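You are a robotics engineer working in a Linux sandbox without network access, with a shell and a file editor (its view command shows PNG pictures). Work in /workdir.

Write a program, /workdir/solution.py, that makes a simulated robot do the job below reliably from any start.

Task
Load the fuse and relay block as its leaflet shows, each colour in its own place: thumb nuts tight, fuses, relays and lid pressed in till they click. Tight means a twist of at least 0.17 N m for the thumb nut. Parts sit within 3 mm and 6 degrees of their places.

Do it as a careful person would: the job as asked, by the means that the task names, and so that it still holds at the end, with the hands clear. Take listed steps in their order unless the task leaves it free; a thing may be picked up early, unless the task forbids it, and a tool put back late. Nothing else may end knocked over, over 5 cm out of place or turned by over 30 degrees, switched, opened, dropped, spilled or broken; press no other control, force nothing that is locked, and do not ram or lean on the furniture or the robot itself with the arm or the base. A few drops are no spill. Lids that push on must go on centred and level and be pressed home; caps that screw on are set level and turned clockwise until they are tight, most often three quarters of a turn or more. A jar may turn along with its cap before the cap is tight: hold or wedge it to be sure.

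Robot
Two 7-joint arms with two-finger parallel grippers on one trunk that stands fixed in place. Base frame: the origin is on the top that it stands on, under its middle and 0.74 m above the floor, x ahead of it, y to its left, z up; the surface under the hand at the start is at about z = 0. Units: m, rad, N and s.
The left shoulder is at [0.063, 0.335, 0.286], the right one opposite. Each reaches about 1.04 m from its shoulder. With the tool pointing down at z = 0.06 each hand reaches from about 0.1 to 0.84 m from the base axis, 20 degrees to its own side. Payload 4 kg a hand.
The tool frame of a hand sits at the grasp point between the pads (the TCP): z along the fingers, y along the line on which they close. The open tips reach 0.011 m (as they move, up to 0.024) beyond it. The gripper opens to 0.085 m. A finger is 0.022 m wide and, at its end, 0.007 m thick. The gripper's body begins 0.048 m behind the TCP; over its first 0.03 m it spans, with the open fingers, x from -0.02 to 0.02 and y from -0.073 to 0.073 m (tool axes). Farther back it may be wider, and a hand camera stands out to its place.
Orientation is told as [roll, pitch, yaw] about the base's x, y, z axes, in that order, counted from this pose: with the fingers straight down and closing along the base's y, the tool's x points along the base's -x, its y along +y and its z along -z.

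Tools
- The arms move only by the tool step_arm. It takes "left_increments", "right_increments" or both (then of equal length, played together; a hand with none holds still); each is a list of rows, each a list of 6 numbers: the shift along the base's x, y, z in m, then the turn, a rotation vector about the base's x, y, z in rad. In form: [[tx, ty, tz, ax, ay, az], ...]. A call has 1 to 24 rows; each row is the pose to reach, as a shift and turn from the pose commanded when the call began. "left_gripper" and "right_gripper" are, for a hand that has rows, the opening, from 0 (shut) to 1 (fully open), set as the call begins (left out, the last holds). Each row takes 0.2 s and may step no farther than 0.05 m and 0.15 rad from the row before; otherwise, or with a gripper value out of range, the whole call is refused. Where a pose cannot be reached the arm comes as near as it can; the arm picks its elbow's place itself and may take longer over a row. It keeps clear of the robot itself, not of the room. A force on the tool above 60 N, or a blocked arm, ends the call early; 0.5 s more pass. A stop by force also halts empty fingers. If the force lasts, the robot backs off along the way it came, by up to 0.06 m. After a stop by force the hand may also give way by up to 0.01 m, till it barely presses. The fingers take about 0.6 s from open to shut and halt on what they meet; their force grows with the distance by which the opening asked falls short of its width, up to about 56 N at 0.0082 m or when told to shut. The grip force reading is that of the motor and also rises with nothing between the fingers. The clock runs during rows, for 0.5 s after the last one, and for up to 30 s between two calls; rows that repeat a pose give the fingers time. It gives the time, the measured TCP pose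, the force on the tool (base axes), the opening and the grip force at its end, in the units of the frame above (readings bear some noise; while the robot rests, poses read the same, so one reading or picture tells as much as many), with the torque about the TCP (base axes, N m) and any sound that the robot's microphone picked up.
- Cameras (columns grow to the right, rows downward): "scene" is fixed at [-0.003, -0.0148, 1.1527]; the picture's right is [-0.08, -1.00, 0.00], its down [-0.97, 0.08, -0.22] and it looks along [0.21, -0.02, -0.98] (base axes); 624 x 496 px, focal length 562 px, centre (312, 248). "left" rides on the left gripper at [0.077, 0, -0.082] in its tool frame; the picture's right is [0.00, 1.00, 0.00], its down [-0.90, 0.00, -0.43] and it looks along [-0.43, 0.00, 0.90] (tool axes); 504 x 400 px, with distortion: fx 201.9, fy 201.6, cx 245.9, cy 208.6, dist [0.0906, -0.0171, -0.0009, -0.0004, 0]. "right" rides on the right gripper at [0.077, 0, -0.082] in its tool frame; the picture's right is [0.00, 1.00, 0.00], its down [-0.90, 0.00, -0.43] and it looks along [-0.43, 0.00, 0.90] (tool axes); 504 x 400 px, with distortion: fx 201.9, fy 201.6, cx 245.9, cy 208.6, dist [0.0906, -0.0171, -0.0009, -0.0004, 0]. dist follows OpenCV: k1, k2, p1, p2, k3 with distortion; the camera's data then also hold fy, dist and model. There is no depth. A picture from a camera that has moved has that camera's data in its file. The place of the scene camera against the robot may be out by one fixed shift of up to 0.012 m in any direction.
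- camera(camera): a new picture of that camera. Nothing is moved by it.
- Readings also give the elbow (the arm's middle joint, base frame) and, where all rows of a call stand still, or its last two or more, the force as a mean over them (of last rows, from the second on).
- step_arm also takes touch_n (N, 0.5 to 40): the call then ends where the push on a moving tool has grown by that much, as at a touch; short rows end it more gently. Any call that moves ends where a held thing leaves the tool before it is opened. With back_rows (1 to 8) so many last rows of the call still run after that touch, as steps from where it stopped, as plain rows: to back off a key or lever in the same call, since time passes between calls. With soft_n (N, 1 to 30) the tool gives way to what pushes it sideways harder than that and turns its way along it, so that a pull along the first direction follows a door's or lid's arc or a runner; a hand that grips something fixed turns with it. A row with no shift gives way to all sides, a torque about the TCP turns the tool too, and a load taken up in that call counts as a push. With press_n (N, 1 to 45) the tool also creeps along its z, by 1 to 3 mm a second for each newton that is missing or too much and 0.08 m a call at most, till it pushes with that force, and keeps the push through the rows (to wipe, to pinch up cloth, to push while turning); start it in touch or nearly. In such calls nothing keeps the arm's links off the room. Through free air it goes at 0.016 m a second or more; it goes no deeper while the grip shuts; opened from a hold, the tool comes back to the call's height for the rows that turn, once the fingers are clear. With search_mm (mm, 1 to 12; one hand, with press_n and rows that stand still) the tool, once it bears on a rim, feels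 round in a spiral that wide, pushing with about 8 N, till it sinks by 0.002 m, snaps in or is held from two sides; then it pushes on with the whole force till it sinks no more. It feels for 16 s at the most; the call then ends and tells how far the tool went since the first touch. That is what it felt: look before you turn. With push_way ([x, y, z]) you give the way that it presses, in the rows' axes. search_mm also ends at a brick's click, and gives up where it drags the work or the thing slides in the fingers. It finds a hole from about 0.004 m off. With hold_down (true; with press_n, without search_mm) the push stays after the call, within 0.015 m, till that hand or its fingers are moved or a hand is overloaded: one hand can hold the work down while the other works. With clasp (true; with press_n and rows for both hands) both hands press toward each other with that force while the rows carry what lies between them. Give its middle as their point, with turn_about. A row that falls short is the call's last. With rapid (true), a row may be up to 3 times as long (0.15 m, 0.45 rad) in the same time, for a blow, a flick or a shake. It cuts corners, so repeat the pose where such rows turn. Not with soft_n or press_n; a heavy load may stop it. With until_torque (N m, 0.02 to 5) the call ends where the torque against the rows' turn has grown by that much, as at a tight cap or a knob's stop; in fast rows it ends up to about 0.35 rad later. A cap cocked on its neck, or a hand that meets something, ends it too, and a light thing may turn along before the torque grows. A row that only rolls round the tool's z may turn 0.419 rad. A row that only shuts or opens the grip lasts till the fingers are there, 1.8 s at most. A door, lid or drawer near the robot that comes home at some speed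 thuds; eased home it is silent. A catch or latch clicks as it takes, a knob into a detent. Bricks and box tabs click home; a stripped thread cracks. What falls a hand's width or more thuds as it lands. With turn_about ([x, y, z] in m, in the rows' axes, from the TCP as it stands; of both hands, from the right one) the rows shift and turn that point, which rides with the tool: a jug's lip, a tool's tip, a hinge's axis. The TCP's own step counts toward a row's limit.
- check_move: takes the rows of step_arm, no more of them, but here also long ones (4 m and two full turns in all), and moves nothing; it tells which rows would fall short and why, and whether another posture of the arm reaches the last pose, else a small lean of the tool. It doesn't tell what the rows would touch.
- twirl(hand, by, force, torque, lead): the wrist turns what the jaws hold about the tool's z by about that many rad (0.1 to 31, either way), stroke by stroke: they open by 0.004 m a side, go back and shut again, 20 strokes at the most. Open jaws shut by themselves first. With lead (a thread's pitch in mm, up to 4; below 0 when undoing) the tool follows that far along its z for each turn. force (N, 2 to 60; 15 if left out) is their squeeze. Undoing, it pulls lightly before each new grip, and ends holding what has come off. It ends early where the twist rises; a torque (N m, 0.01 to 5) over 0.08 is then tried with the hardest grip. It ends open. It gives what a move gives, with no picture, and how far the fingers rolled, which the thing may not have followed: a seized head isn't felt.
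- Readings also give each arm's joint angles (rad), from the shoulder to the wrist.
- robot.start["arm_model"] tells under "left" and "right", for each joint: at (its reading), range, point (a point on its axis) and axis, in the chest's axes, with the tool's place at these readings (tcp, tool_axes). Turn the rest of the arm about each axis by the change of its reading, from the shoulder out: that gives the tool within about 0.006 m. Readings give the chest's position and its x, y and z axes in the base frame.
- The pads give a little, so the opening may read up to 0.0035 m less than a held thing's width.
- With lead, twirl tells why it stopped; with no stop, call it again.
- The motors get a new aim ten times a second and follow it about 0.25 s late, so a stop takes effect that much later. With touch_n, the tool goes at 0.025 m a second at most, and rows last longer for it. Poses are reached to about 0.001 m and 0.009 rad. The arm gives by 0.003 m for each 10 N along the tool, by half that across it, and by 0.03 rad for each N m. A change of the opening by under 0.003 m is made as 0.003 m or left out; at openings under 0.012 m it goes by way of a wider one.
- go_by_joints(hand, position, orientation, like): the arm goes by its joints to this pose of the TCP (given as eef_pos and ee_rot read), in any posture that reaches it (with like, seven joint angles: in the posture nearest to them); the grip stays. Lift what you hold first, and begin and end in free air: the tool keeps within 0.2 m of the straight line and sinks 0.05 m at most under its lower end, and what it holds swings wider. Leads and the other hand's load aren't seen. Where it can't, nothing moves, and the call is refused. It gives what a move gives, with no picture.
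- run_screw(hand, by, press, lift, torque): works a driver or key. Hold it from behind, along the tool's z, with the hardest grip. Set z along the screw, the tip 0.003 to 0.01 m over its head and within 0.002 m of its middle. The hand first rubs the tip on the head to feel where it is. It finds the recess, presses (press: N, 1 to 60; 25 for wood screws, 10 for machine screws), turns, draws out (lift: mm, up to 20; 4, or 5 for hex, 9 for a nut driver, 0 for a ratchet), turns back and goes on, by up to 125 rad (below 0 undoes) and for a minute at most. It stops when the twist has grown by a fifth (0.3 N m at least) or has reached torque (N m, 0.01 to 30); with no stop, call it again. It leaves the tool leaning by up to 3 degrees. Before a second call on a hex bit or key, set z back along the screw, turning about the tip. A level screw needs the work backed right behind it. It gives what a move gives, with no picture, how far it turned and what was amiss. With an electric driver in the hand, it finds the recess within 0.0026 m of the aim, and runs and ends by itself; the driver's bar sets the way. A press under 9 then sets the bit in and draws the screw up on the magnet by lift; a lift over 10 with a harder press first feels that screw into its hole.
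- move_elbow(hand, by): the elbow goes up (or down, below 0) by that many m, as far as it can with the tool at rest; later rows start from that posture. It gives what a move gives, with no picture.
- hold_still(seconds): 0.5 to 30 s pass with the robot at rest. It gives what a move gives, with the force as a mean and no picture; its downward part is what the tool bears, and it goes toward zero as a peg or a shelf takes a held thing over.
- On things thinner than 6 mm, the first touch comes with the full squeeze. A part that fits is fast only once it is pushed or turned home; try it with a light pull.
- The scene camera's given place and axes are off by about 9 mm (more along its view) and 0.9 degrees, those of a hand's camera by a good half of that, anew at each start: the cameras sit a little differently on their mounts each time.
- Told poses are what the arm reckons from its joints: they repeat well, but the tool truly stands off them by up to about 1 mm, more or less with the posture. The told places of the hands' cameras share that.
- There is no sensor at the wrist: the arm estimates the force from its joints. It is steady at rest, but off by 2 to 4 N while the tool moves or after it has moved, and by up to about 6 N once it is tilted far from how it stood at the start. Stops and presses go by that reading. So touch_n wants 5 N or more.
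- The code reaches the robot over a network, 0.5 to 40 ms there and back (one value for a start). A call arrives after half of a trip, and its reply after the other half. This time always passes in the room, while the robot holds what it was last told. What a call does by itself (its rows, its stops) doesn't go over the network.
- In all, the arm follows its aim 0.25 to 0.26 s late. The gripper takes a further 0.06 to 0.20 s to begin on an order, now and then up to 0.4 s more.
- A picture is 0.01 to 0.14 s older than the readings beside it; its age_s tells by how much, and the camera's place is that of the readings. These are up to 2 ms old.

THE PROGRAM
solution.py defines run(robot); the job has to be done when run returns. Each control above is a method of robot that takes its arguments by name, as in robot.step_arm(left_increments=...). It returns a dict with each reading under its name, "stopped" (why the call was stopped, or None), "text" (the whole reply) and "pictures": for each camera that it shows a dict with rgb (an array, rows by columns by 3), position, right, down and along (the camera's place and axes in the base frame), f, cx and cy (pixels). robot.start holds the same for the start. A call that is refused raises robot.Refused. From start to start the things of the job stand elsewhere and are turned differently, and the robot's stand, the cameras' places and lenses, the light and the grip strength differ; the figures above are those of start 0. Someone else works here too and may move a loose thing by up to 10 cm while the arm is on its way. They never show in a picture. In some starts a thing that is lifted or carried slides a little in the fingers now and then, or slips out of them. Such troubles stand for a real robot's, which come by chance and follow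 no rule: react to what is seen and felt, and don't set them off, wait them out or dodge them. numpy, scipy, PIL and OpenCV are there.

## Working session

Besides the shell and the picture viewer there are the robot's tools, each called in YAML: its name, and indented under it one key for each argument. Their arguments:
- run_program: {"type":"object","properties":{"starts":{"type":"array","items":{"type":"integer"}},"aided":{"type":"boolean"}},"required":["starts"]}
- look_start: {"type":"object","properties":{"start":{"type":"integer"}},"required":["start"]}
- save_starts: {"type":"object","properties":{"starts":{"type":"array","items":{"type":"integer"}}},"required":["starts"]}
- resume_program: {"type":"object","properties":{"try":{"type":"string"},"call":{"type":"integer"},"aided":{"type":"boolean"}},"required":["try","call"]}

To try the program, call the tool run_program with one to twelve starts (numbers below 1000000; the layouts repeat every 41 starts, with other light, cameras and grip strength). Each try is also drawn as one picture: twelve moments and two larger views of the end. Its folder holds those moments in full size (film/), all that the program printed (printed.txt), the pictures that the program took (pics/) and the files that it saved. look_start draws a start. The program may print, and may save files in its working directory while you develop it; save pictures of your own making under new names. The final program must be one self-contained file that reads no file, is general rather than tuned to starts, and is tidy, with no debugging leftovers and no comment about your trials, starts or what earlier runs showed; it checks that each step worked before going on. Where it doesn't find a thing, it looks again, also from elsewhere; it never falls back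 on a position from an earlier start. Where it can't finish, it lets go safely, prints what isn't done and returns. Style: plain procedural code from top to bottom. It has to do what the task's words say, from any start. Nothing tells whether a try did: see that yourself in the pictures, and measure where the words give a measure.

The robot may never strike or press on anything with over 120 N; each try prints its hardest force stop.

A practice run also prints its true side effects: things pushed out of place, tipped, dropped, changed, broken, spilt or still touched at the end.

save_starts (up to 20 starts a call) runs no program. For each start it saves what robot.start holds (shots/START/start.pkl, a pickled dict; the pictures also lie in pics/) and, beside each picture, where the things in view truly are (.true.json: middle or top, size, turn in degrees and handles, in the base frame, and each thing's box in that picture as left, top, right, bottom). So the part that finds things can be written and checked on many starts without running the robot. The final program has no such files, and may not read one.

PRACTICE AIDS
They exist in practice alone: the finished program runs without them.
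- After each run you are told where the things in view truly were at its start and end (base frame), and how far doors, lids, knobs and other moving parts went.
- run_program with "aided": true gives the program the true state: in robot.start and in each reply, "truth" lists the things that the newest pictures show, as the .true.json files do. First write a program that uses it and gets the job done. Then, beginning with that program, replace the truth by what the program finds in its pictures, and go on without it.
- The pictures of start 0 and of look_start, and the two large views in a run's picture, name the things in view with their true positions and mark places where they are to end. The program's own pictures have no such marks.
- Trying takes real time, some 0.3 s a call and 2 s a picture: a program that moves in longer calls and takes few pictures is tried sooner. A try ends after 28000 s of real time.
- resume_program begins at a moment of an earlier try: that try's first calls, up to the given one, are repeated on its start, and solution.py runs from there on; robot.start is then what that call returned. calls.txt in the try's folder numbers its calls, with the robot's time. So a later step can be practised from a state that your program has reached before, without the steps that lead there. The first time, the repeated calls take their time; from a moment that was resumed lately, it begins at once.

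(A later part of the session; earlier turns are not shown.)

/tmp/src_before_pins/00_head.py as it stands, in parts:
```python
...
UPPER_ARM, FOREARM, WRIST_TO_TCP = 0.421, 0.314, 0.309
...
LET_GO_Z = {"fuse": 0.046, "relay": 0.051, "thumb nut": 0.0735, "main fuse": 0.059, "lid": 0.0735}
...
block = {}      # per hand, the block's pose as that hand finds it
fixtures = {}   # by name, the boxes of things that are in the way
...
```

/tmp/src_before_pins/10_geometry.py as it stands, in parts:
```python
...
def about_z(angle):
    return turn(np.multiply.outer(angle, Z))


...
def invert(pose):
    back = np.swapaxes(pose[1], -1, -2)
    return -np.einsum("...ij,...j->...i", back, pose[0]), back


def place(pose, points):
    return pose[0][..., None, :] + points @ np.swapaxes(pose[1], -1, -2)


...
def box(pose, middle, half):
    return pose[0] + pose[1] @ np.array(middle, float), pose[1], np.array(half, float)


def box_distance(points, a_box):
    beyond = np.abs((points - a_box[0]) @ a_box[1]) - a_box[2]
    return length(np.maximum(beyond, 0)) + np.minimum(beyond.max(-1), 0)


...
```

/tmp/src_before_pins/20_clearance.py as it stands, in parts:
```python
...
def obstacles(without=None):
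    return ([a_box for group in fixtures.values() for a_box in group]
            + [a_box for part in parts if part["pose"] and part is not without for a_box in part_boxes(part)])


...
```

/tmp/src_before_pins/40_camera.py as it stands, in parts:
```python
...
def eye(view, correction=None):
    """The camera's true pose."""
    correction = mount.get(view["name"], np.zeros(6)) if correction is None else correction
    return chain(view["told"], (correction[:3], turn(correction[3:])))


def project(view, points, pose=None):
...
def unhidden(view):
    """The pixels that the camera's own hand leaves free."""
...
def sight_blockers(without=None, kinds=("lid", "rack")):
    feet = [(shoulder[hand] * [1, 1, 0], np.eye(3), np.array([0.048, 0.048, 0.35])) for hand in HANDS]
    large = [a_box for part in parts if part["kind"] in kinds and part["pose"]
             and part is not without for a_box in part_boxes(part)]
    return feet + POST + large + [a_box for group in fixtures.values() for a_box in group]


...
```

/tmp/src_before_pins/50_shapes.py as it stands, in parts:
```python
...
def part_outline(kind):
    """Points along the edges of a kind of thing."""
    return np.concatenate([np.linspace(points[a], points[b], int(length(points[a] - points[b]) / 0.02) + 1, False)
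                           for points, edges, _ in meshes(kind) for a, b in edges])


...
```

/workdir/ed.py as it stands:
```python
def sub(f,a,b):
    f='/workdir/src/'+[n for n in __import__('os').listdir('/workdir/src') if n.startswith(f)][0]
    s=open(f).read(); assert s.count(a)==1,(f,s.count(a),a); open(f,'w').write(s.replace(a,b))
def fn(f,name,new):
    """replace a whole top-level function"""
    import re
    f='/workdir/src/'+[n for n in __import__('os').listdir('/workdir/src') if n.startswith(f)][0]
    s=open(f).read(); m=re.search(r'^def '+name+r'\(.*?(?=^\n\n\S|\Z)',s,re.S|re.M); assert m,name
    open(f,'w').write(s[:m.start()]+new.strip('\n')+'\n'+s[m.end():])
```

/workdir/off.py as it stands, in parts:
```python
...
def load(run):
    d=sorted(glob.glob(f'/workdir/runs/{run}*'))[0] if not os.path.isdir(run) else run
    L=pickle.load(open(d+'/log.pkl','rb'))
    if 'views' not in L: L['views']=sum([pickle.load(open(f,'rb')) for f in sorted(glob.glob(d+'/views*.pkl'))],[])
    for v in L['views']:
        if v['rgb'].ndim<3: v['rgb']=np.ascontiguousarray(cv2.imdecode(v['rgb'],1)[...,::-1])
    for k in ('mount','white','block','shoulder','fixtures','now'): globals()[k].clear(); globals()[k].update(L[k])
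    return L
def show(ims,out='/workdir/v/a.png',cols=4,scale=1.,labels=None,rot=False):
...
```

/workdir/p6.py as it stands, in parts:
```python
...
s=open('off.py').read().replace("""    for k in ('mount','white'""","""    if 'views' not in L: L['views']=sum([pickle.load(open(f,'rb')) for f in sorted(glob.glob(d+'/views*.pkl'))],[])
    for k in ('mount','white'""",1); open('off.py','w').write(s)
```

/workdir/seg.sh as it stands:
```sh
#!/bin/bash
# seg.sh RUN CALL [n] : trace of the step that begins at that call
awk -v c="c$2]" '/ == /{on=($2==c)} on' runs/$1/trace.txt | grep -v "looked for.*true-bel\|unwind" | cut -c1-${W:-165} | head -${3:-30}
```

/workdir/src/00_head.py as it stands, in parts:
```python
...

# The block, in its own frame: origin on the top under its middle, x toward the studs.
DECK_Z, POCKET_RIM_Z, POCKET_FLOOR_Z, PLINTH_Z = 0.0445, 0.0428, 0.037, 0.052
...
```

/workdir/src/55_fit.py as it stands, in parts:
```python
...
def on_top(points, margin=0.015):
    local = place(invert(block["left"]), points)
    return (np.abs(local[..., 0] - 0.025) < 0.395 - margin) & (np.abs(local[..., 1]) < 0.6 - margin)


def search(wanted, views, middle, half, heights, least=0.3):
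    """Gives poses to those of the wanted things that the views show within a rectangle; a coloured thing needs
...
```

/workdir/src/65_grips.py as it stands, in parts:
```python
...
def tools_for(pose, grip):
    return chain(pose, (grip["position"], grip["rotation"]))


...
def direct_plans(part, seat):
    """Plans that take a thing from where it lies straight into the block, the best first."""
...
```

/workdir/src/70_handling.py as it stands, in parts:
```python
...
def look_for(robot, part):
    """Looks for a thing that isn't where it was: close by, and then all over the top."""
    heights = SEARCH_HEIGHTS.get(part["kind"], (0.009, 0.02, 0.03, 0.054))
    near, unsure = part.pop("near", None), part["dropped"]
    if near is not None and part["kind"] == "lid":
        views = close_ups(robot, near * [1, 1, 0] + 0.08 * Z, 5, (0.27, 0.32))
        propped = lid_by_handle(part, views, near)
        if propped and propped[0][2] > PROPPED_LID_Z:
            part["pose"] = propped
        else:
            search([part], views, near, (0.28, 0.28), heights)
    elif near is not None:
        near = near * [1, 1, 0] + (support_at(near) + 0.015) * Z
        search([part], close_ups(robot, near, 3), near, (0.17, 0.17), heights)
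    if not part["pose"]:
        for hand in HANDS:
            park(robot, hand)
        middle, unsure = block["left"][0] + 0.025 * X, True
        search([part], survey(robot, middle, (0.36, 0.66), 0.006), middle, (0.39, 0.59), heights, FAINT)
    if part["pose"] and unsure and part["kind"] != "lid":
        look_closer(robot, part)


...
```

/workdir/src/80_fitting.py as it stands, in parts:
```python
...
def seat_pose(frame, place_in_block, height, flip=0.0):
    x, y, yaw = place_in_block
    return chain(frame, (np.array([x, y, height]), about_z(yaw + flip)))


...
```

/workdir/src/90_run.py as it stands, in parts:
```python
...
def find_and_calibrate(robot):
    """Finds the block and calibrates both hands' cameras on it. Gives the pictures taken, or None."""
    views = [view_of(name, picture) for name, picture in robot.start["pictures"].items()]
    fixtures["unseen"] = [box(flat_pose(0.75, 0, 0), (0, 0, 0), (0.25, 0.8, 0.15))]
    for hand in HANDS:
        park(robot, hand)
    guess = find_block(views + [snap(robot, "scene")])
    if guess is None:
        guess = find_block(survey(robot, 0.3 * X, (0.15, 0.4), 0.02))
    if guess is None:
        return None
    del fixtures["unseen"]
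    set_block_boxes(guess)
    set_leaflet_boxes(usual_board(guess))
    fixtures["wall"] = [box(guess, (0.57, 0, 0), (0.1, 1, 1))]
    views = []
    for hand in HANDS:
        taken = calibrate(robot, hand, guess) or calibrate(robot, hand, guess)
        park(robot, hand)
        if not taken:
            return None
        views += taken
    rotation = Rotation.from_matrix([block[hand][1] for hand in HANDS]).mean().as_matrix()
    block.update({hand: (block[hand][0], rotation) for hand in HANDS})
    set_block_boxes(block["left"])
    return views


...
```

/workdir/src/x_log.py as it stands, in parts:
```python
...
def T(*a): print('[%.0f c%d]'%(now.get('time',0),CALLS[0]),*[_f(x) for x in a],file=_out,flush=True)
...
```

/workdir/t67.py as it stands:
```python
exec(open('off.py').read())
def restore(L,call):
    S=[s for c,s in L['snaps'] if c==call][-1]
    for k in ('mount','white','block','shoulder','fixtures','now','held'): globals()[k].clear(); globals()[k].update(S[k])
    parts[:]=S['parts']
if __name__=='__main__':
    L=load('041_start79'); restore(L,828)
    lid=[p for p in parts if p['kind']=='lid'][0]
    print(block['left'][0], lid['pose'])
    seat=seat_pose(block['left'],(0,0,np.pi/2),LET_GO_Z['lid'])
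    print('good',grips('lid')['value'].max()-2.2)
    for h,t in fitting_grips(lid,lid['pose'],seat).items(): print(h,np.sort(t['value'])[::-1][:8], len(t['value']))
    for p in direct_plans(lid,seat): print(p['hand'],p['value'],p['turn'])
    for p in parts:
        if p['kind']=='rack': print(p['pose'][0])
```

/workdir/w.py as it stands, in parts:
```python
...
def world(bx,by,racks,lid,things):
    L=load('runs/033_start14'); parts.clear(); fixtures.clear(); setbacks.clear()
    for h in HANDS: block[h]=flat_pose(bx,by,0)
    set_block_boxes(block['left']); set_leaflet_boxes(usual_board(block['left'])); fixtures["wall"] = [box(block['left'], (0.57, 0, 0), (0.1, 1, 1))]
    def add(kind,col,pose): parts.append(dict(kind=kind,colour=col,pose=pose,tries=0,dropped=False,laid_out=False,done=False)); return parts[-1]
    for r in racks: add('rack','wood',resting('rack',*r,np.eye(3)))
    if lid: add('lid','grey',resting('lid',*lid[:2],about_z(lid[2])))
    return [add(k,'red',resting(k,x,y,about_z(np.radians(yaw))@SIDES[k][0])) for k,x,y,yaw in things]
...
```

```bash
cd /workdir && cat src/60_leaflet.py src/40_camera.py; sed -n 60,125p src/45_block.py; sed -n 142,160p src/45_block.py
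```

```text
# ---------------------------------------------------------------- the leaflet

def usual_board(frame):
    slope = turn(-LEAFLET_SLOPE * Y)
    return chain(frame, (0.2 * X + LEAFLET_LENGTH / 2 * slope[:, 0], slope))


def find_leaflet(views):
    """The pose of the leaflet's board, which leans behind the block; its stand becomes a fixture."""
    fixtures.pop("leaflet", None)
    guess = usual_board(block["left"])
    lower_half = place(guess, np.array([(x, y, 0) for x in (-0.15, -0.1, -0.05) for y in np.linspace(-0.22, 0.22, 7)]))
    chosen = sum([best_views(views, lower_half[lower_half @ Y * side > guess[0][1] * side], 3, sight_blockers())
                  for side in (-1, 1)], [])
    score = scorer({"kind": "leaflet", "colour": "paper"}, chosen, guess, 0.3, sight_blockers())
    spread = np.diag([0.012, 0.012, 0, 0, 0, 0.04])[[0, 1, 5]]
    board = improve(score, moved(guess, RANDOM.normal(size=(200, 3)) @ spread * 2), spread)[0]
    set_leaflet_boxes(board)
    return board


def set_leaflet_boxes(board):
    half = np.array([LEAFLET_LENGTH, LEAFLET_WIDTH]) / 2 + 0.003
    foot = board[0] - LEAFLET_LENGTH / 2 * board[1][:, 0], board[1] @ turn(LEAFLET_SLOPE * Y)
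    fixtures["leaflet"] = [box(board, (0, 0, -0.047), (*half, 0.05)), box(foot, (0.11, 0, 0), (0.1, half[1], 0.012))]


def plan_colours(view, board):
    """Finds the leaflet's drawing of the loaded block from above, and reads the colour in each pocket."""
    cell = 0.0008
    rgb, plain = sight_of(view, plane(board, LEAFLET_LENGTH / 2, LEAFLET_WIDTH / 2, cell), [])
    vivid = np.minimum(tints(rgb)[1], 0.5) * plain
    spots, best = POCKETS + [(*np.mean(STUDS, 0), 0.011, 0.036)], (0.45, None)
    for scale, yaw in itertools.product(np.arange(0.3, 0.56, 0.015), np.radians([-3, -1.5, 0, 1.5, 3])):
        points = plane(flat_pose(0, 0, -yaw), *DECK_HALF, cell / scale)
        patches = [(np.abs(points[..., :2] - spot[:2]) < spot[2:]).all(2) for spot in spots]
        drawing = np.sum(patches, 0, np.float32)
        fit = cv2.matchTemplate(vivid, drawing, cv2.TM_CCOEFF_NORMED)
        fit *= cv2.matchTemplate(1 - plain, np.ones_like(drawing), cv2.TM_CCORR) < 0.5
        row, column = np.unravel_index(fit.argmax(), fit.shape)
        window = slice(row, row + points.shape[0]), slice(column, column + points.shape[1])
        if fit.max() > best[0]:
            best = fit.max(), np.array([np.median(rgb[window][patch], 0) for patch in patches[:-1]])
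    if best[1] is None:
        return None
    hue, saturation, _ = tints(best[1])
    colours = []
    for pockets, stock in ((slice(0, 8), FUSE_COLOURS * 2), (slice(8, None), RELAY_COLOURS * 2)):
        likeness = np.array([ramp(saturation, 0.2, 0.08) if colour == "black" else ramp(saturation, 0.08, 0.2)
                             * ramp(np.abs((hue - HUES[colour][0] + 180) % 360 - 180), 45, 10) for colour in stock]).T[pockets]
        rows, chosen = linear_sum_assignment(-likeness)
        if likeness[rows, chosen].min() < 0.4:
            return None
        colours += [stock[k] for k in chosen]
    return colours


def read_leaflet(robot, board):
    """The colours that the leaflet asks for, pocket by pocket; None if no picture shows them."""
    corner = place(board, np.array([[-0.3 * LEAFLET_LENGTH, -LEAFLET_WIDTH / 3, 0]]))[0]
    facing = np.arctan2(board[1][1, 2], board[1][0, 2])
    for distance in (0.17, 0.21, 0.15, 0.26):
        bearing, elevation, spin = combinations(facing + np.array([0, -0.5, 0.5]), np.radians([62, 50, 40]), [0, np.pi])
        for hand in sorted(HANDS, key=lambda name: length(shoulder[name] - corner)):
            poses = free_for_looking(hand, looking_at(corner, distance, bearing, elevation, spin))
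            slant = length(unit(chain(poses, (CAMERA_IN_TOOL, CAMERA_AXES))[0] - corner) - board[1][:, 2])
            for k in np.argsort(slant + strain(hand, poses))[:2]:
                if reach_out(robot, hand, pick_out(poses, k), FULL_OPENING):
                    colours = plan_colours(snap(robot, hand), board)
                    if colours:
                        return colours
    return None
# ---------------------------------------------------------------- cameras

def view_of(name, picture):
    """A picture with all that is needed to use it later."""
    left, _, right = np.linalg.svd(np.array([picture["right"], picture["down"], picture["along"]]).T)
    view = {"name": name, "rgb": np.asarray(picture["rgb"], np.uint8),
            "told": (np.array(picture["position"], float), left @ right),
            "focal": np.array([picture["f"], picture.get("fy", picture["f"])]),
            "centre": np.array([picture["cx"], picture["cy"]]),
            "dist": np.array(picture.get("dist", np.zeros(5)), float)}
    if name in HANDS:
        view.update(tool=tool_pose(name), opening=opening(name))
    return view


def snap(robot, name):
    return view_of(name, robot.camera(camera=name)["pictures"][name])


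def eye(view, correction=None):
    """The camera's true pose."""
    correction = mount.get(view["name"], np.zeros(6)) if correction is None else correction
    return chain(view["told"], (correction[:3], turn(correction[3:])))


def project(view, points, pose=None):
    pose = pose or eye(view)
    local = (points - pose[0]) @ pose[1]
    flat = local[..., :2] / np.maximum(local[..., 2:], 0.005)
    k1, k2, p1, p2, k3 = view["dist"]
    x, y = np.clip(flat[..., 0], -2, 2), np.clip(flat[..., 1], -2, 2)
    r2 = np.minimum(x * x + y * y, 3.0)
    bent = flat * (1 + r2 * (k1 + r2 * (k2 + r2 * k3)))[..., None]
    bent += np.stack([2 * p1 * x * y + p2 * (r2 + 2 * x * x), p1 * (r2 + 2 * y * y) + 2 * p2 * x * y], -1)
    return bent * view["focal"] + view["centre"]


def sight_lines(view, pixels):
    flat = (np.asarray(pixels, float) - view["centre"]) / view["focal"]
    flat = cv2.undistortPoints(flat.reshape(-1, 1, 2), np.eye(3), view["dist"]).reshape(flat.shape)
    return np.concatenate([flat, np.ones_like(flat[..., :1])], -1) @ eye(view)[1].T


def at_height(view, pixels, height):
    lines, origin = sight_lines(view, pixels), eye(view)[0]
    return origin + lines * ((height - origin[2]) / np.minimum(lines[..., 2], -1e-3))[..., None]


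def sample(image, pixels, how=cv2.INTER_LINEAR):
    """The image at these pixels, 0 outside it."""
    grid = np.clip(pixels, -9, 9999).astype(np.float32).reshape(-1, pixels.shape[-2], 2)
    pieces = [cv2.remap(image, grid[k:k + 30000], None, how) for k in range(0, len(grid), 30000)]
    return np.concatenate(pieces).reshape(pixels.shape[:-1] + image.shape[2:])


def plane(pose, half_x, half_y, cell):
    """A grid of points on a pose's xy plane; rows run along its x, columns along its y."""
    xs, ys = (np.arange(-round(half / cell), round(half / cell) + 1) * cell for half in (half_x, half_y))
    return pose[0] + xs[:, None, None] * pose[1][:, 0] + ys[None, :, None] * pose[1][:, 1]


def paint(view, mask, points, value=1):
    """Fills the outline of these points in a mask."""
    pixels = np.clip(project(view, points), -2000, 2000)
    cv2.fillConvexPoly(mask, cv2.convexHull((pixels * 16).astype(np.int32)), value, shift=4)


def unhidden(view):
    """The pixels that the camera's own hand leaves free."""
    if "free" not in view:
        view["free"] = np.ones(view["rgb"].shape[:2], np.uint8)
        if view["name"] in HANDS:
            half, tip = view["opening"] / 2, tip_reach(view["opening"])
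            pad = [(x, half + out, tip - back) for x in (-0.0112, 0.0112)
                   for out, back in ((0, 0), (0.008, 0), (0, 0.04), (0.014, 0.04))]
            link = [(x, y, z) for x in (-0.02, 0.02) for y, z in
                    ((half, tip - 0.04), (half + 0.032, tip - 0.044), (0.075, -0.06), (0.004 + half / 4, -0.06))]
            palm = [(x, y, z) for x in (-0.02, 0.014) for y in (-0.035, 0.035) for z in (-0.05, -0.07)]
            for piece, side in itertools.product((pad, link, palm), (-1, 1)):
                paint(view, view["free"], place(view["tool"], np.array(piece) * [1, side, 1]), 0)
    return view["free"]


def looking_at(target, distance, bearing, elevation, spin=0.0, above_middle=0.3):
    """Tool poses from which the hand's camera sees the target clear of the fingers. The camera stands
    off the target toward the bearing, upright unless it is spun about its line of sight."""
    slant = np.arcsin(0.43) - above_middle
    line = np.array([-np.sin(slant), 0, np.cos(slant)])
    rotation = (about_z(np.asarray(bearing) + np.pi)
                @ turn(np.multiply.outer(np.asarray(elevation) - np.pi / 2 + slant, Y))
                @ TOOL_DOWN @ turn(np.multiply.outer(spin, line)))
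    reach = np.einsum("...ij,...j->...i", rotation, CAMERA_IN_TOOL + np.multiply.outer(distance, line))
    return target - reach, rotation


def sight_blockers(without=None, kinds=("lid", "rack")):
    feet = [(shoulder[hand] * [1, 1, 0], np.eye(3), np.array([0.048, 0.048, 0.35])) for hand in HANDS]
    large = [a_box for part in parts if part["kind"] in kinds and part["pose"]
             and part is not without for a_box in part_boxes(part)]
    return feet + POST + large + [a_box for group in fixtures.values() for a_box in group]


def sight_quality(poses, points):
    """How well a hand's camera sees each point from each tool pose: 1 from straight above at 0.2 m."""
    position, rotation = chain(poses, (CAMERA_IN_TOOL, CAMERA_AXES))
    local = (points - position[:, None]) @ rotation
    across, down = np.abs(local[..., 0]) / np.abs(local[..., 2]), local[..., 1] / np.abs(local[..., 2])
    seen = (local[..., 2] > 0) & (down > -0.78) & (((across < 0.95) & (down < 0.08)) | ((across < 0.2) & (down < 0.45)))
    for a_box in sight_blockers():
        seen &= ~crosses(position[:, None], points, a_box)
    return seen * 0.2 * (position[:, None, 2] - points[:, 2]) / length(local) ** 2


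def free_for_looking(hand, poses):
    usable = strain(hand, poses) < 1.0
    if usable.any():
        usable[usable] = clearance(hand, pick_out(poses, usable), hand_balls(FULL_OPENING), obstacles()) > 0.02
    return pick_out(poses, usable)


def survey(robot, middle, half, enough):
    """Pictures of the top within a rectangle, from places chosen to show all of it, most of it twice."""
    points = plane((middle * [1, 1, 0] + 0.01 * Z, np.eye(3)), *half, 0.03).reshape(-1, 3)
    x, y, bearing, elevation, spin = combinations(
        *(middle[k] + np.linspace(-1, 1, 4 + 3 * k) * max(half[k] - 0.05, 0.05) for k in (0, 1)),
        np.radians(np.arange(0, 360, 45)), np.radians([65, 85]), [0, np.pi])
    candidates = looking_at(np.stack([x, y, 0 * x], 1), 0.33, bearing + RANDOM.uniform(-0.4, 0.4), elevation, spin)
    poses = {hand: free_for_looking(hand, candidates) for hand in HANDS}
    quality = {hand: np.minimum(sight_quality(poses[hand], points), 0.45) for hand in HANDS}
    wanted, chosen, views = np.ones(len(points)), {hand: [] for hand in HANDS}, []
    for _ in range(16):
        gains = {hand: quality[hand] @ wanted / (1 + strain(hand, poses[hand])) for hand in HANDS if len(quality[hand])}
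        hand = max(gains, key=lambda name: gains[name].max())
        if gains[hand].max() < enough * len(points):
            break
        chosen[hand].append(int(gains[hand].argmax()))
        wanted *= 1 - 1.7 * quality[hand][chosen[hand][-1]]
        quality[hand][gap_between(poses[hand], pick_out(poses[hand], chosen[hand][-1]))[0] < 0.08] = 0
    for hand in HANDS:
        for k in sorted(chosen[hand], key=lambda k: arm_terms(hand, poses[hand])[k, 0]):
            if travel(robot, hand, pick_out(poses[hand], k), FULL_OPENING):
                views.append(snap(robot, hand))
        park(robot, hand)
    return views
    Gives the pixels found, the edges' normals and the image's values before and after the rise."""
    pixels = project(view, points)
    along = unit(project(view, points + 1e-4 * np.cross(ways, Z)) - pixels)
    normals = along[:, ::-1] * [1, -1]
    normals *= np.sign(((project(view, points + 1e-4 * ways) - pixels) * normals).sum(1))[:, None]
    steps = np.arange(-reach - 1.25, reach + 1.3, 0.25)
    values = sample(image, pixels[:, None] + steps[:, None] * normals[:, None], cv2.INTER_CUBIC)
    rise = values[:, 8:] - values[:, :-8]
    each, k = np.arange(len(points)), rise[:, 1:-1].argmax(1) + 1
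    before, at, after = rise[each, k - 1], rise[each, k], rise[each, k + 1]
    fraction = np.clip((before - after) / np.minimum(2 * (before - 2 * at + after), -1e-6), -1, 1)
    found = pixels + (steps[k + 4] + fraction / 4)[:, None] * normals
    return found, normals, values[each, k], values[each, k + 8]


def rim_measures(view, pose, reach):
    """The pockets' rims as the view shows them: (points in the block's frame, pixels, normals)."""
    points, ways = pocket_rims()
    world, outward = place(pose, points), ways @ pose[1].T
    pixels, normals, dark, light = find_edges(view, view["rgb"][..., 2].astype(np.float32), world, outward, reach)
    toward = unit(eye(view)[0] - world)
    free = sample(cv2.erode(unhidden(view), np.ones((9, 9)), borderValue=0), pixels, cv2.INTER_NEAREST)
    good = (dark < 0.75 * light) & (light - dark > 15) & (free > 0) & ((toward * outward).sum(1) < 0.75 * toward[:, 2])
    return points[good], pixels[good], normals[good]


def rim_misfit(view, measures, pose, camera=None):
    return ((project(view, place(pose, measures[0]), camera) - measures[1]) * measures[2]).sum(1)


def moved(pose, change):
    return pose[0] + change[..., :3], turn(change[..., 3:]) @ pose[1]


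def measure_block(view, pose):
    """Locks on to the pockets in one view. Gives their measures, or None if they don't fit."""
    fit, position, yaw = max((match_deck(view, shifted(pose, height * Z), (0.04, 0.04), 0.001, np.radians(np.arange(-4, 5, 2)))
                              for height in np.arange(-5, 6) * 0.005), key=lambda match: match[0])
    pose = position, about_z(yaw) @ pose[1]
    for reach in (4, 3, 2, 1.5):
        measures = rim_measures(view, pose, reach)
        if fit < 0.35 or len(measures[0]) < 60:
            return None
        result = least_squares(lambda change: rim_misfit(view, measures, moved(pose, change)), np.zeros(6),
                               loss="soft_l1", f_scale=0.3, x_scale=1e-3)
        pose = moved(pose, result.x)
    return measures if np.median(np.abs(result.fun)) < 0.4 else None


def fit_mount(hand, sights, guess):
    """Finds the camera's mounting and the block's pose that explain all views of the pockets."""
    def misfit(x):
        return np.concatenate([rim_misfit(view, measures, flat_pose(*x[:3]), eye(view, x[3:]))
                               for view, measures in sights])

    start = np.r_[guess[0][:2], turn_of(guess[1])[2], np.zeros(6)]
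    result = least_squares(misfit, start, loss="soft_l1", f_scale=0.3, x_scale=1e-3)
    block[hand], mount[hand] = flat_pose(*result.x[:3]), result.x[3:]
    bare = place(block[hand], np.array([(x, -0.008, DECK_Z) for x in np.linspace(-0.06, 0.06, 25)]))
    deck = np.median([np.median(sample(view["rgb"], project(view, bare)), 0) for view, _ in sights], 0)
    white[hand] = 150 / deck
    for view, _ in sights:
        view.pop("free", None)
    return np.median(np.abs(result.fun)) < 0.6


                    - 0.1 / (0.1 + length(poses[1][:, 2] - poses[1][k, 2])) ** 2 for k in chosen)
        chosen.append(int(np.argmax(np.where(usable, apart - 0.3 * strain(hand, poses), -np.inf))))
        usable[chosen[-1]] = False
    twists, sights = arm_terms(hand, poses)[:, 5], []
    way = -np.sign(arm_terms(hand, tool_pose(hand))[5]) or 1
    for k in sorted(chosen[:8], key=lambda k: way * twists[k]) + chosen[8:]:
        if travel(robot, hand, pick_out(poses, k), FULL_OPENING):
            view = snap(robot, hand)
            measures = measure_block(view, guess)
            sights += [(view, measures)] if measures else []
        if len(sights) >= 8 and fit_mount(hand, sights, guess):
            return [view for view, _ in sights]
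    return []
```

```bash
cd /workdir && W=420 ./seg.sh 045_start228 601 12; ./seg.sh 045_start230 731 32; grep -B5 -A8 "c709\]" runs/045_start238/trace.txt | cut -c1-330
```

```text
[1389 c601] == purple relay [49.0, -89.7]
[1389 c601]   take right direct [538.0, -219.1, 11.0] up[1.0, 0.0, 0.0] v1.8 w28 gap8 tilt45
[1389 c603]   !LEANT step_arm ['the right wrist leant on something, up to 44 N'] [0.098, 0.4371, 0.6908] [0.4379, -0.3179, 0.471]
[1395 c603]       step p [539.7, -232.4, 85.3] F [-1.2, -0.1, 0.2] w 44.4 | the right wrist leant on something, up to 44 N hardest press of base, trunk or arm so far: 39 N stopped in row 21 (right hand): the arm was blocked (hand on something outside)
[1395 c603]    !travel failed right [0.555, -0.236, 0.069] stopped in row 21 (right hand): the arm was blocked (hand on something outside); the commanded pose is now the measured one [0.05, 1.11, 0.33, 1.06, -0.69, 1.73, -0.42]
[1395 c603]   !take failed
[1395 c603]   take right direct [538.0, -219.1, 11.0] up[1.0, 0.0, 0.0] v1.8 w28 gap8 tilt45
[1402 c607]     refit [2.9, -1.1, 0.0] 4.2deg fill 0.88 true-bel [1.1, -1.8, 0.0] tilt 90 yaw 40.0
[1416 c614]     held: seen [0, 0, 0] 0mrad true-bel [1.5, -1.1, -0.2] tilt 1 yaw 91.0
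[1421 c616]       step p [357.0, -27.8, 80.4] F [-1.4, -0.2, -0.6] w 28.0 | hardest press of base, trunk or arm so far: 39 N stopped in row 13 (right hand): TOUCH
[1423 c617]       step p [357.1, -28.1, 80.4] F [-1.0, 0.3, 0.1] w 28.0 | hardest press of base, trunk or arm so far: 39 N stopped in row 6 (right hand): TOUCH
[1440 c618]       step p [353.9, -27.4, 75.4] F [-0.6, -0.7, 6.8] w 28.0 | the right tool went since the first touch: [-0.0033, 0.0009, -0.0048] hardest press of base, trunk or arm so far: 39 N
[1644 c731] == purple relay [49.0, -89.7]
[1644 c731]   take right direct [113.6, -506.5, 11.0] up[1.0, 0.0, 0.0] v2.1 w28 gap8 tilt60
[1649 c734]     refit [0.6, 0.9, 0.0] 0.5deg fill 0.71 true-bel [-0.2, -1.4, -0.0] tilt 90 yaw -5.0
[1661 c741]     held: seen [0, 0, 0] 0mrad true-bel [-4.8, -0.3, 1.6] tilt 2 yaw -89.0
[1666 c743]       step p [384.7, -229.0, 87.0] F [1.6, -0.5, 0.6] w 28.1 | stopped in row 10 (right hand): TOUCH
[1670 c744]       step p [386.9, -230.4, 79.6] F [0.8, -2.1, 2.0] w 28.1 | the right tool went since the first touch: [0.0025, -0.0014, -0.0075] stopped in row 2 (ri
[1672 c745]       step p [387.2, -230.4, 79.6] F [0.9, -1.3, 0.7] w 28.1 | stopped in row 5 (right hand): TOUCH
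[1672 c745]     in [2.4, -1.7, 2.2]
[1677 c750]       step p [373.6, -228.6, 97.9] F [1.5, -0.7, 1.7] w 0.0 | stopped in row 10 (right hand): TOUCH
[1691 c756]   !push failed from 9.7 to 9.5 F [-1.5, -1.3, 52.0] drift [0.1, -0.1] 0.004
[1707 c766]       step p [373.8, -228.5, 99.0] F [1.2, -0.2, 1.2] w 0.0 | stopped in row 9 (left hand): TOUCH
[1720 c772]   !push failed from 10.8 to 10.6 F [0.0, 0.9, 47.3] drift [0.2, -0.9] 0.013
[1737 c783]       step p [372.6, -229.4, 98.2] F [1.9, -1.7, 1.7] w 0.0 | stopped in row 9 (right hand): TOUCH
[1751 c789]   !push failed from 10.0 to 9.8 F [-1.2, -1.6, 52.3] drift [0.4, 0.1] 0.005
[1754 c792]   !lost purple relay [373.0, -228.8, 46.0] True
[1783 c812]   closer [368.7, -232.1, 63.5] up[0.0, 0.0, -1.0] true-bel [0.3, 0.1, -7.5] tilt 0 yaw -91.0
[1783 c812]   take left stage [368.7, -232.1, 63.5] up[0.0, 0.0, -1.0] v3.9 w28 gap8 tilt30
[1798 c818]     refit [2.2, 0.4, 0.0] 5.1deg fill 0.56 true-bel [-1.8, -0.3, -7.5] tilt 0 yaw -91.0
[1812 c825]       step p [458.2, 223.2, 105.2] F [3.5, -0.6, 0.1] w 0.0 | stopped in row 22 (left hand): the held thing left the tool
[1812 c825]    !travel failed left [0.492, 0.275, 0.062] stopped in row 22 (left hand): the held thing left the tool; the commanded pose is now the measured one [-0.
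[1812 c825]   !lost purple relay [458.2, 223.2, 105.2] True
[1814 c826]     set down True [491.9, 260.8, 11.0] None
[1842 c846]   closer [445.7, 196.9, 11.0] up[1.0, 0.0, 0.0] true-bel [1.3, 0.1, 0.0] tilt 90 yaw 118.0
[1842 c846]   take left direct [445.7, 196.9, 11.0] up[1.0, 0.0, 0.0] v2.0 w28 gap8 tilt60
[1853 c850]     refit [-0.6, -0.6, 0.0] 1.4deg fill 0.87 true-bel [1.9, 0.7, 0.0] tilt 90 yaw 118.0
[1871 c858]     held: seen [0, 0, 0] 0mrad true-bel [-0.4, -0.1, 0.8] tilt 1 yaw 90.0
[1878 c861]     in [0.1, -0.2, 0.6]
[1885 c868]       step p [374.1, -229.4, 95.0] F [0.3, 0.2, 1.1] w 0.0 | stopped in row 11 (left hand): TOUCH
[1892 c871]     push from 6.8 to 0.7 F [0.2, 1.4, 32.0] drift [0.4, -0.1] 0.008
[1582 c695]     refit [-0.2, -0.3, 0.0] 2.8deg fill 0.76 true-bel [-0.2, -1.0, -0.0] tilt 90 yaw 0.0
[1582 c695]     set down True [611.4, -224.7, 11.0] [-0.2, -0.3, 0.0]
[1582 c695]   take right direct [611.2, -225.0, 11.0] up[1.0, 0.0, 0.0] v3.0 w28 gap8 tilt60
[1590 c699]     refit [-0.2, 1.4, 0.0] 0.3deg fill 0.76 true-bel [-0.0, -2.5, -0.0] tilt 90 yaw 0.0
[1605 c707]     held: seen [0, 0, 0] 0mrad true-bel [0.6, -0.5, 1.2] tilt 1 yaw -91.0
[1610 c709]       step p [383.8, -30.5, 81.2] F [1.7, 0.3, -1.2] w 28.1 | stopped in row 13 (right hand): the force on the tool passed its limit at 60 N (the readings are from after the stop)
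[1612 c710]     in [0.6, 0.4, 0.2]
[1620 c716]       step p [372.7, -31.4, 96.5] F [-0.3, -0.1, 0.4] w 0.0 | stopped in row 10 (right hand): TOUCH
[1630 c720]     push from 8.3 to 0.7 F [-0.4, -1.2, 37.2] drift [0.1, 0.2] 0.006
[1633 c724] == purple relay [0.0, -39.7]
[1633 c724]   take right stage [168.4, -389.2, 11.0] up[1.0, 0.0, 0.0] v4.9 w28 gap8 tilt30
[1638 c727]     refit [1.2, -0.2, 0.0] 0.4deg fill 0.50 true-bel [-0.5, -0.6, 0.0] tilt 90 yaw -91.0
[1656 c738]     refit [-0.3, -0.5, 0.0] 1.7deg fill 0.48 true-bel [-0.0, -0.5, -0.0] tilt 90 yaw 0.0
[1656 c738]     set down True [329.3, -381.0, 11.0] [-0.3, -0.5, 0.0]
```

```bash
cd /workdir && grep -l "leant on" runs/0[2-4]*/trace.txt | while read f; do grep -H "leant on" $f | sed 's/runs.//;s/.trace.txt//' | cut -c1-175 | head -2; done
```

```text
034_start64:[1796 c1081]       step p [547.0, -242.3, 119.3] F [-0.9, -0.8, -1.6] w 44.0 | the right wrist leant on something, up to 52 N hardest press of base, trunk or arm s
034_start64:[1910 c1142]       step p [522.6, -227.4, 93.6] F [-0.3, 0.3, 0.7] w 44.0 | the right wrist leant on something, up to 81 N hardest press of base, trunk or arm so f
034_start74:[1329 c570]       step p [353.1, 20.4, 78.9] F [2.9, 2.2, -0.4] w 28.0 | the right tool went since the first touch: [-0.0004, -0.0009, -0.0007] the right forearm l
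034_start74:[1330 c571]       step p [352.8, 20.6, 78.7] F [2.8, 2.1, 0.6] w 28.0 | the right forearm leant on something, up to 10 N hardest press of base, trunk or arm so far
045_start228:[1389 c603]   !LEANT step_arm ['the right wrist leant on something, up to 44 N'] [0.098, 0.4371, 0.6908] [0.4379, -0.3179, 0.471]
045_start228:[1395 c603]       step p [539.7, -232.4, 85.3] F [-1.2, -0.1, 0.2] w 44.4 | the right wrist leant on something, up to 44 N hardest press of base, trunk or arm so 
```

```bash
cd /workdir && cat > t73.py <<'E'
exec(open('t67.py').read().split("if __name__")[0])
L=load('045_start228'); restore(L,601)
for k,v in fixtures.items():
    if k!='block':
        for b in v: print(k,(b[0]*1e3).round(),(b[2]*1e3).round(),b[1][:,0],b[1][:,1])
p=[p for p in parts if p['colour']=='purple' and not p['done'] and p['pose'][0][0]>.5][0]
seat=seat_pose(block['left'],(.049,-.0897,0),LET_GO_Z['relay'])
pl=direct_plans(p,seat)[0]; T=tools_for(p['pose'],pl); print(T)
w=T[0]-WRIST_TO_TCP*T[1][:,2]; print('wrist',w,[box_distance(w,b) for b in fixtures['leaflet']])
print([ (len(f),) for f in L['fails']]); 
for f in L['fails']:
    print(type(f), f.keys() if isinstance(f,dict) else [type(x) for x in f])
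E
python3 t73.py; grep -n "FAILS" src/x_log.py | cut -c1-260; sed -n 600,606p runs/045_start228/calls.txt
```

```text
wall [890.  69.   0.] [ 100. 1000. 1000.] [1. 0. 0.] [0. 1. 0.]
leaflet [643.  59. 109.] [156. 213.  50.] [0.5  0.01 0.87] [-0.02  1.    0.  ]
leaflet [636.  59.   0.] [100. 213.  12.] [1.   0.02 0.  ] [-0.02  1.    0.  ]
(array([ 0.56, -0.24,  0.03]), array([[ 0.5 , -0.71, -0.5 ],
       [-0.5 , -0.71,  0.5 ],
       [-0.71,  0.  , -0.71]]))
wrist [ 0.71 -0.39  0.25] [np.float64(0.2373483753259947), np.float64(0.33457421227935974)]
[(4,)]
<class 'tuple'> [<class 'dict'>, <class 'str'>, <class 'tuple'>, <class 'tuple'>]
2:LOG=[]; _out=open('trace.txt','w'); TAG=['']; SNAPS=[]; FAILS=[]
17:    pickle.dump(dict(snaps=SNAPS,fails=FAILS,**state(),**extra),open('log.pkl','wb'))
51:wrapfn('travel',lambda r,b,robot,hand,goal,*a,**k: r or FAILS.append((state(),hand,goal,a)) or T('   !travel failed',hand,goal[0],now['stopped'],np.round(now[hand+'_joint angles'],2)))
600 1388.3 s step_arm
601 1389.3 s step_arm
602 1389.7 s check_move
603 1395.3 s step_arm
604 1395.5 s check_move
605 1400.4 s step_arm
606 1401.9 s step_arm
```

```bash
cd /workdir && cat > t74.py <<'E'
import cv2,glob,numpy as np
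fs=['runs/045_start228/film/00_0s.png','runs/034_start64/film/00_0s.png','shots/23/pics/000_scene.png','shots/23/pics/000_right.png']
import os
for f in fs: print(f,os.path.exists(f))
ims=[cv2.resize(cv2.imread(f),(624,496)) for f in fs if os.path.exists(f)]
while len(ims)<4: ims.append(ims[0]*0)
cv2.imwrite('v/a.png',np.vstack([np.hstack(ims[:2]),np.hstack(ims[2:])]))
E
ls shots/23 shots/23/pics; python3 t74.py
```

```text
shots/23:
pics
start.pkl

shots/23/pics:
000_left.json
000_left.png
000_left.true.json
000_right.json
000_right.png
000_right.true.json
000_scene.json
000_scene.png
000_scene.true.json
runs/045_start228/film/00_0s.png True
runs/034_start64/film/00_0s.png False
shots/23/pics/000_scene.png True
shots/23/pics/000_right.png True
```

View /workdir/v/a.png

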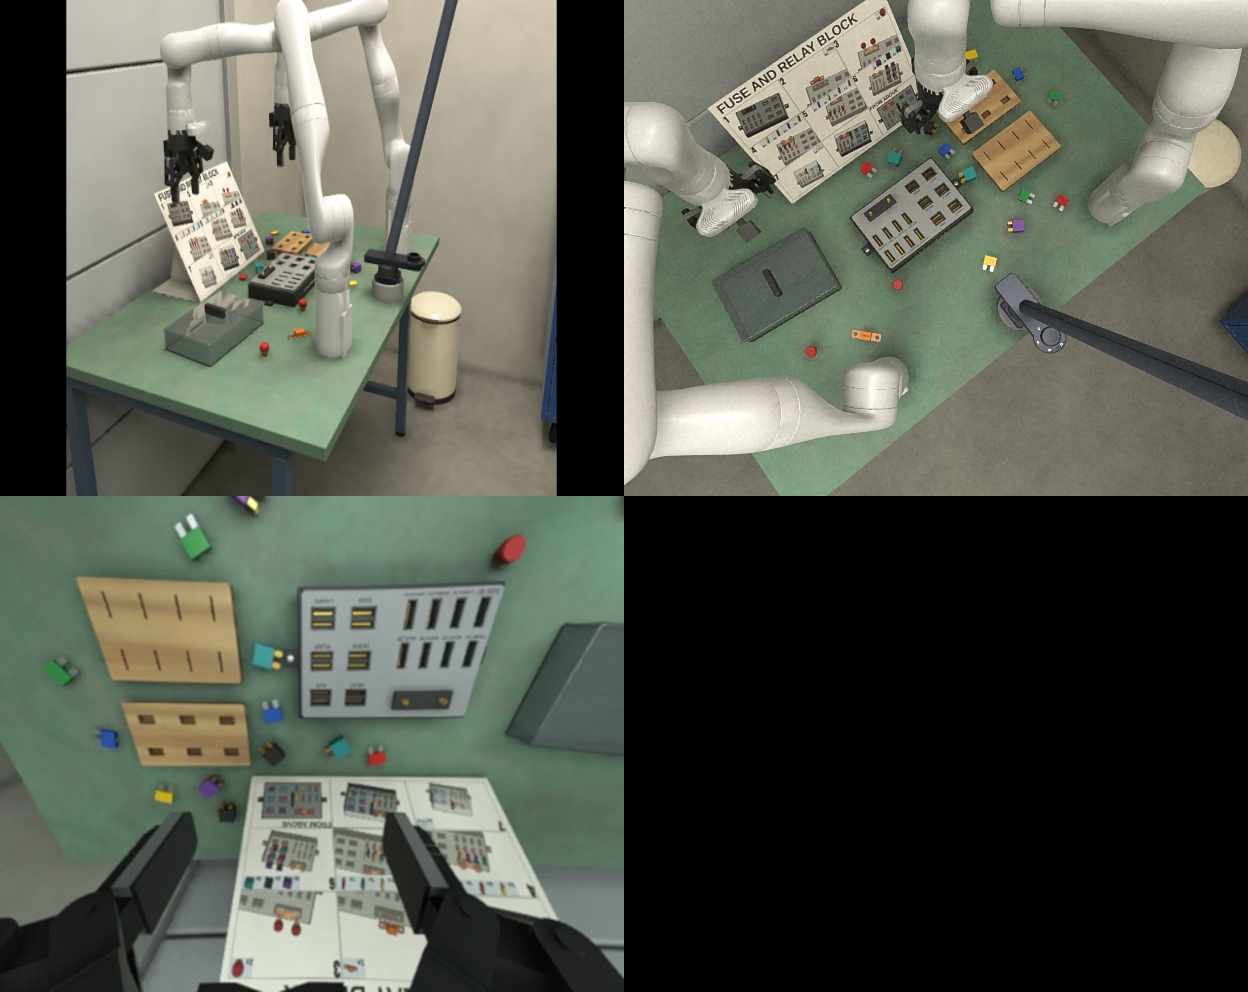

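```bash
cd /workdir && cat > t74.py <<'E'
exec(open('t67.py').read().split("if __name__")[0])
L=load('045_start228'); restore(L,601)
b=block['left'][0]; P=b+np.array([.44,-.47,.05])
c=[]
for v in L['views']:
    if v['name']=='scene': continue
    px=project(v,P[None])[0]; d=(P-eye(v)[0])@eye(v)[1][:,2]
    if d>.05 and 60<px[0]<440 and 40<px[1]<300 and unhidden(v)[int(px[1]),int(px[0])]: c.append((d,v))
c.sort(key=lambda e:e[0]); print(len(c),[round(e[0],2) for e in c][:12])
ims=[]
for d,v in c[:6]:
    im=v['rgb'].copy()
    for x,col in((.42,(255,0,0)),(.47,(255,255,0))):
        for y in np.arange(-.7,-.29,.1):
            q=project(v,b+np.array([[x,y,z] for z in np.linspace(0,.3,16)]))
            for u in q: cv2.circle(im,tuple(np.clip(u,-999,999).astype(int).tolist()),1,col,-1)
    ims.append(im)
show(ims,cols=3)
E
python3 t74.py
```

```text
1 [np.float64(0.18)]
```

View /workdir/v/a.png

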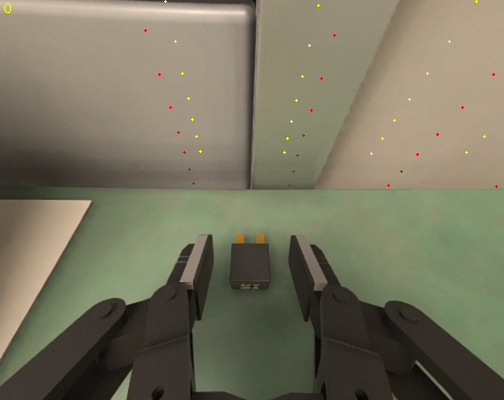

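```bash
cd /workdir && cat moved.py; cat > p9.py <<'E'
from ed import *
sub('00','''# The block, in its own frame:''','''# The bench top: its middle in the block's frame, and its half size. The wall stands right behind it.
TOP_MIDDLE, TOP_HALF = 0.025 * X, np.array([0.395, 0.6])

# The block, in its own frame:''')
sub('90','''box(guess, (0.57, 0, 0), (0.1, 1, 1))''','''box(guess, TOP_MIDDLE + (TOP_HALF[0] + 0.1) * X, (0.1, 1, 1))''')
sub('55','''    local = place(invert(block["left"]), points)
    return (np.abs(local[..., 0] - 0.025) < 0.395 - margin) & (np.abs(local[..., 1]) < 0.6 - margin)
''','''    local = place(invert(block["left"]), points) - TOP_MIDDLE
    return (np.abs(local[..., :2]) < TOP_HALF - margin).all(-1)
''')
sub('90','''block["left"][0] + 0.025 * X''','''block["left"][0] + TOP_MIDDLE''')
sub('70','''block["left"][0] + 0.025 * X''','''block["left"][0] + TOP_MIDDLE''')
E
python3 p9.py; sed -i 's/(0.57, 0, 0), (0.1, 1, 1)/(0.52, 0, 0), (0.1, 1, 1)/' w.py
```

```text
import sys,re,numpy as np
for d in sys.argv[1:]:
    lost=None; out=[]
    for l in open(d+'/trace.txt'):
        m=re.search(r'\[(\d+) c\d+\]   !lost (.*) (\[.*\]) (\w+)',l)
        if m: lost=m
        m=re.search(r'looked for (.*?) (\[.*?\]|None)',l)
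        if m and lost and lost.group(4)=='False':
            p=eval(m.group(2)); out.append('t%s %s moved %s'%(lost.group(1),m.group(1),p and np.round(np.subtract(p,eval(lost.group(3))))[:2].tolist())); lost=None
    print(d[5:],'; '.join(out[:6]))
```

```bash
cd /workdir && cat > t75.py <<'E'
import glob,re,numpy as np,collections
by=collections.defaultdict(list)
for d in sorted(glob.glob('runs/03[489]_*')+glob.glob('runs/04[145]_*')+glob.glob('runs/02[13]_*')):
    try: t=open(d+'/trace.txt').read()
    except: continue
    head=t.split(' == ')[0]
    P=[(n,float(x),float(y)) for n,x,y in re.findall(r'\]    (\w+ [\w ]+?) \[([-\d.]+), ([-\d.]+)',head)]
    if P: by[int(d.split('start')[1])%41].append((d[5:],P))
    lost={}
    for l in t.split('\n'):
        m=re.search(r'\[(\d+) c\d+\]   !lost (.*) (\[.*\]) (\w+)',l)
        if m: lost[m.group(2)]=m
        m=re.search(r'looked for (.*?) (\[.*?\])',l)
        if m and m.group(1) in lost:
            k=lost.pop(m.group(1)); s=np.subtract(eval(m.group(2)),eval(k.group(3)))[:2]
            if k.group(4)=='False' and np.hypot(*s)>15: print('late',d[5:],k.group(1),m.group(1),k.group(3),s.round())
for l,runs in by.items():
    for d,P in runs:
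        for n,x,y in P:
            others=[min([np.hypot(x-a,y-b) for m,a,b in Q if m==n]+[999]) for e,Q in runs if e!=d]
            if others and min(others)>18: print('early',l,d,n,x,y,np.round(others))
E
python3 t75.py | cut -c1-130 | head -50
```

```text
late 023_start15 391 red thumb nut [361.4, 180.3, 62.2] [15. 58.]
late 023_start20 1188 red fuse [427.6, 184.9, 4.5] [-153.   74.]
late 023_start20 1372 red fuse [275.0, 261.1, 49.5] [169.  28.]
late 023_start20 1403 red fuse [444.2, 289.3, 4.5] [-169.  -29.]
late 023_start20 1527 red fuse [274.0, 259.8, 49.5] [171.  30.]
late 023_start20 1557 red fuse [444.8, 289.6, 4.5] [-170.  -30.]
late 034_start63 2369 grey lid [-67.7, 218.4, 36.0] [  14. -180.]
late 034_start63 2397 grey lid [-53.7, 38.8, 107.2] [417. 576.]
late 034_start64 1613 black relay [475.5, -111.0, 11.0] [ 142. -136.]
late 034_start64 1637 black relay [601.2, -203.3, 11.0] [-95. 119.]
late 034_start64 1676 black relay [506.3, -84.8, 19.0] [-108.   -7.]
late 034_start64 2079 teal relay [467.3, 1.7, 11.0] [-46.  28.]
late 039_start75 593 red thumb nut [369.4, 263.9, 60.5] [106.  43.]
late 039_start75 651 red thumb nut [454.9, 279.3, 12.2] [-82. -11.]
late 039_start75 694 red thumb nut [370.2, 266.6, 57.1] [84. 13.]
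late 039_start75 743 red thumb nut [454.9, 279.3, 12.5] [-88. -18.]
late 039_start75 767 red thumb nut [366.9, 260.9, 61.3] [116.   1.]
late 039_start75 896 red thumb nut [454.9, 279.3, 12.5] [-82. -11.]
late 039_start75 931 red thumb nut [373.2, 267.9, 56.8] [82. 12.]
late 044_start177 877 green fuse [454.2, 199.8, 17.0] [ 10. -15.]
early 15 041_start138 yellow fuse 164.9 -41.0 [291.]
early 22 034_start63 grey lid -67.7 218.4 [538. 540. 537.]
early 32 034_start73 red fuse 399.0 -185.8 [283.]
early 34 039_start75 orange main fuse 119.1 543.4 [999]
early 37 039_start78 orange main fuse 76.4 206.1 [999]
```

```bash
cd /workdir && cat src/x_run.py; cat > src/x_move.py <<'E'
_fit_one_m=fit_one; _RM=np.random.default_rng(int(time.time()*1e3)%100000)
def fit_one(robot,kind,colour,pl):
    if _RM.random()<0.4 or kind=='lid':
        for p in parts:
            if (p['kind'],p['colour'])==(kind,colour) and not p['done'] and p['pose']:
                for _ in range(50):
                    d=about_z(_RM.uniform(0,6.3))@X*_RM.uniform(.01,.1); q=(p['pose'][0]+d,about_z(_RM.normal(0,.3))@p['pose'][1]); o=place(q,part_outline(kind))
                    if on_top(q[0],.04) and min(box_distance(o,b).min() for b in obstacles(p)+sight_blockers(p))>.003:
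                        T('   MOVED',kind,colour,p['pose'][0],d); p['pose']=q; break
    return _fit_one_m(robot,kind,colour,pl)
E
./build.sh src/90_run.py src/x_log.py src/x_move.py src/x_run.py
```

```text
def _traced(f):
    @functools.wraps(f)
    def g(robot):
        try: return f(robot)
        except Exception: T(traceback.format_exc()); print('CRASH'); raise
    return g
load_block,withdraw=_traced(load_block),_traced(withdraw)
_run=run
def run(robot):
    t=time.process_time()
    _run(Counted(robot))
    T('cpu',time.process_time()-t); dump()
```

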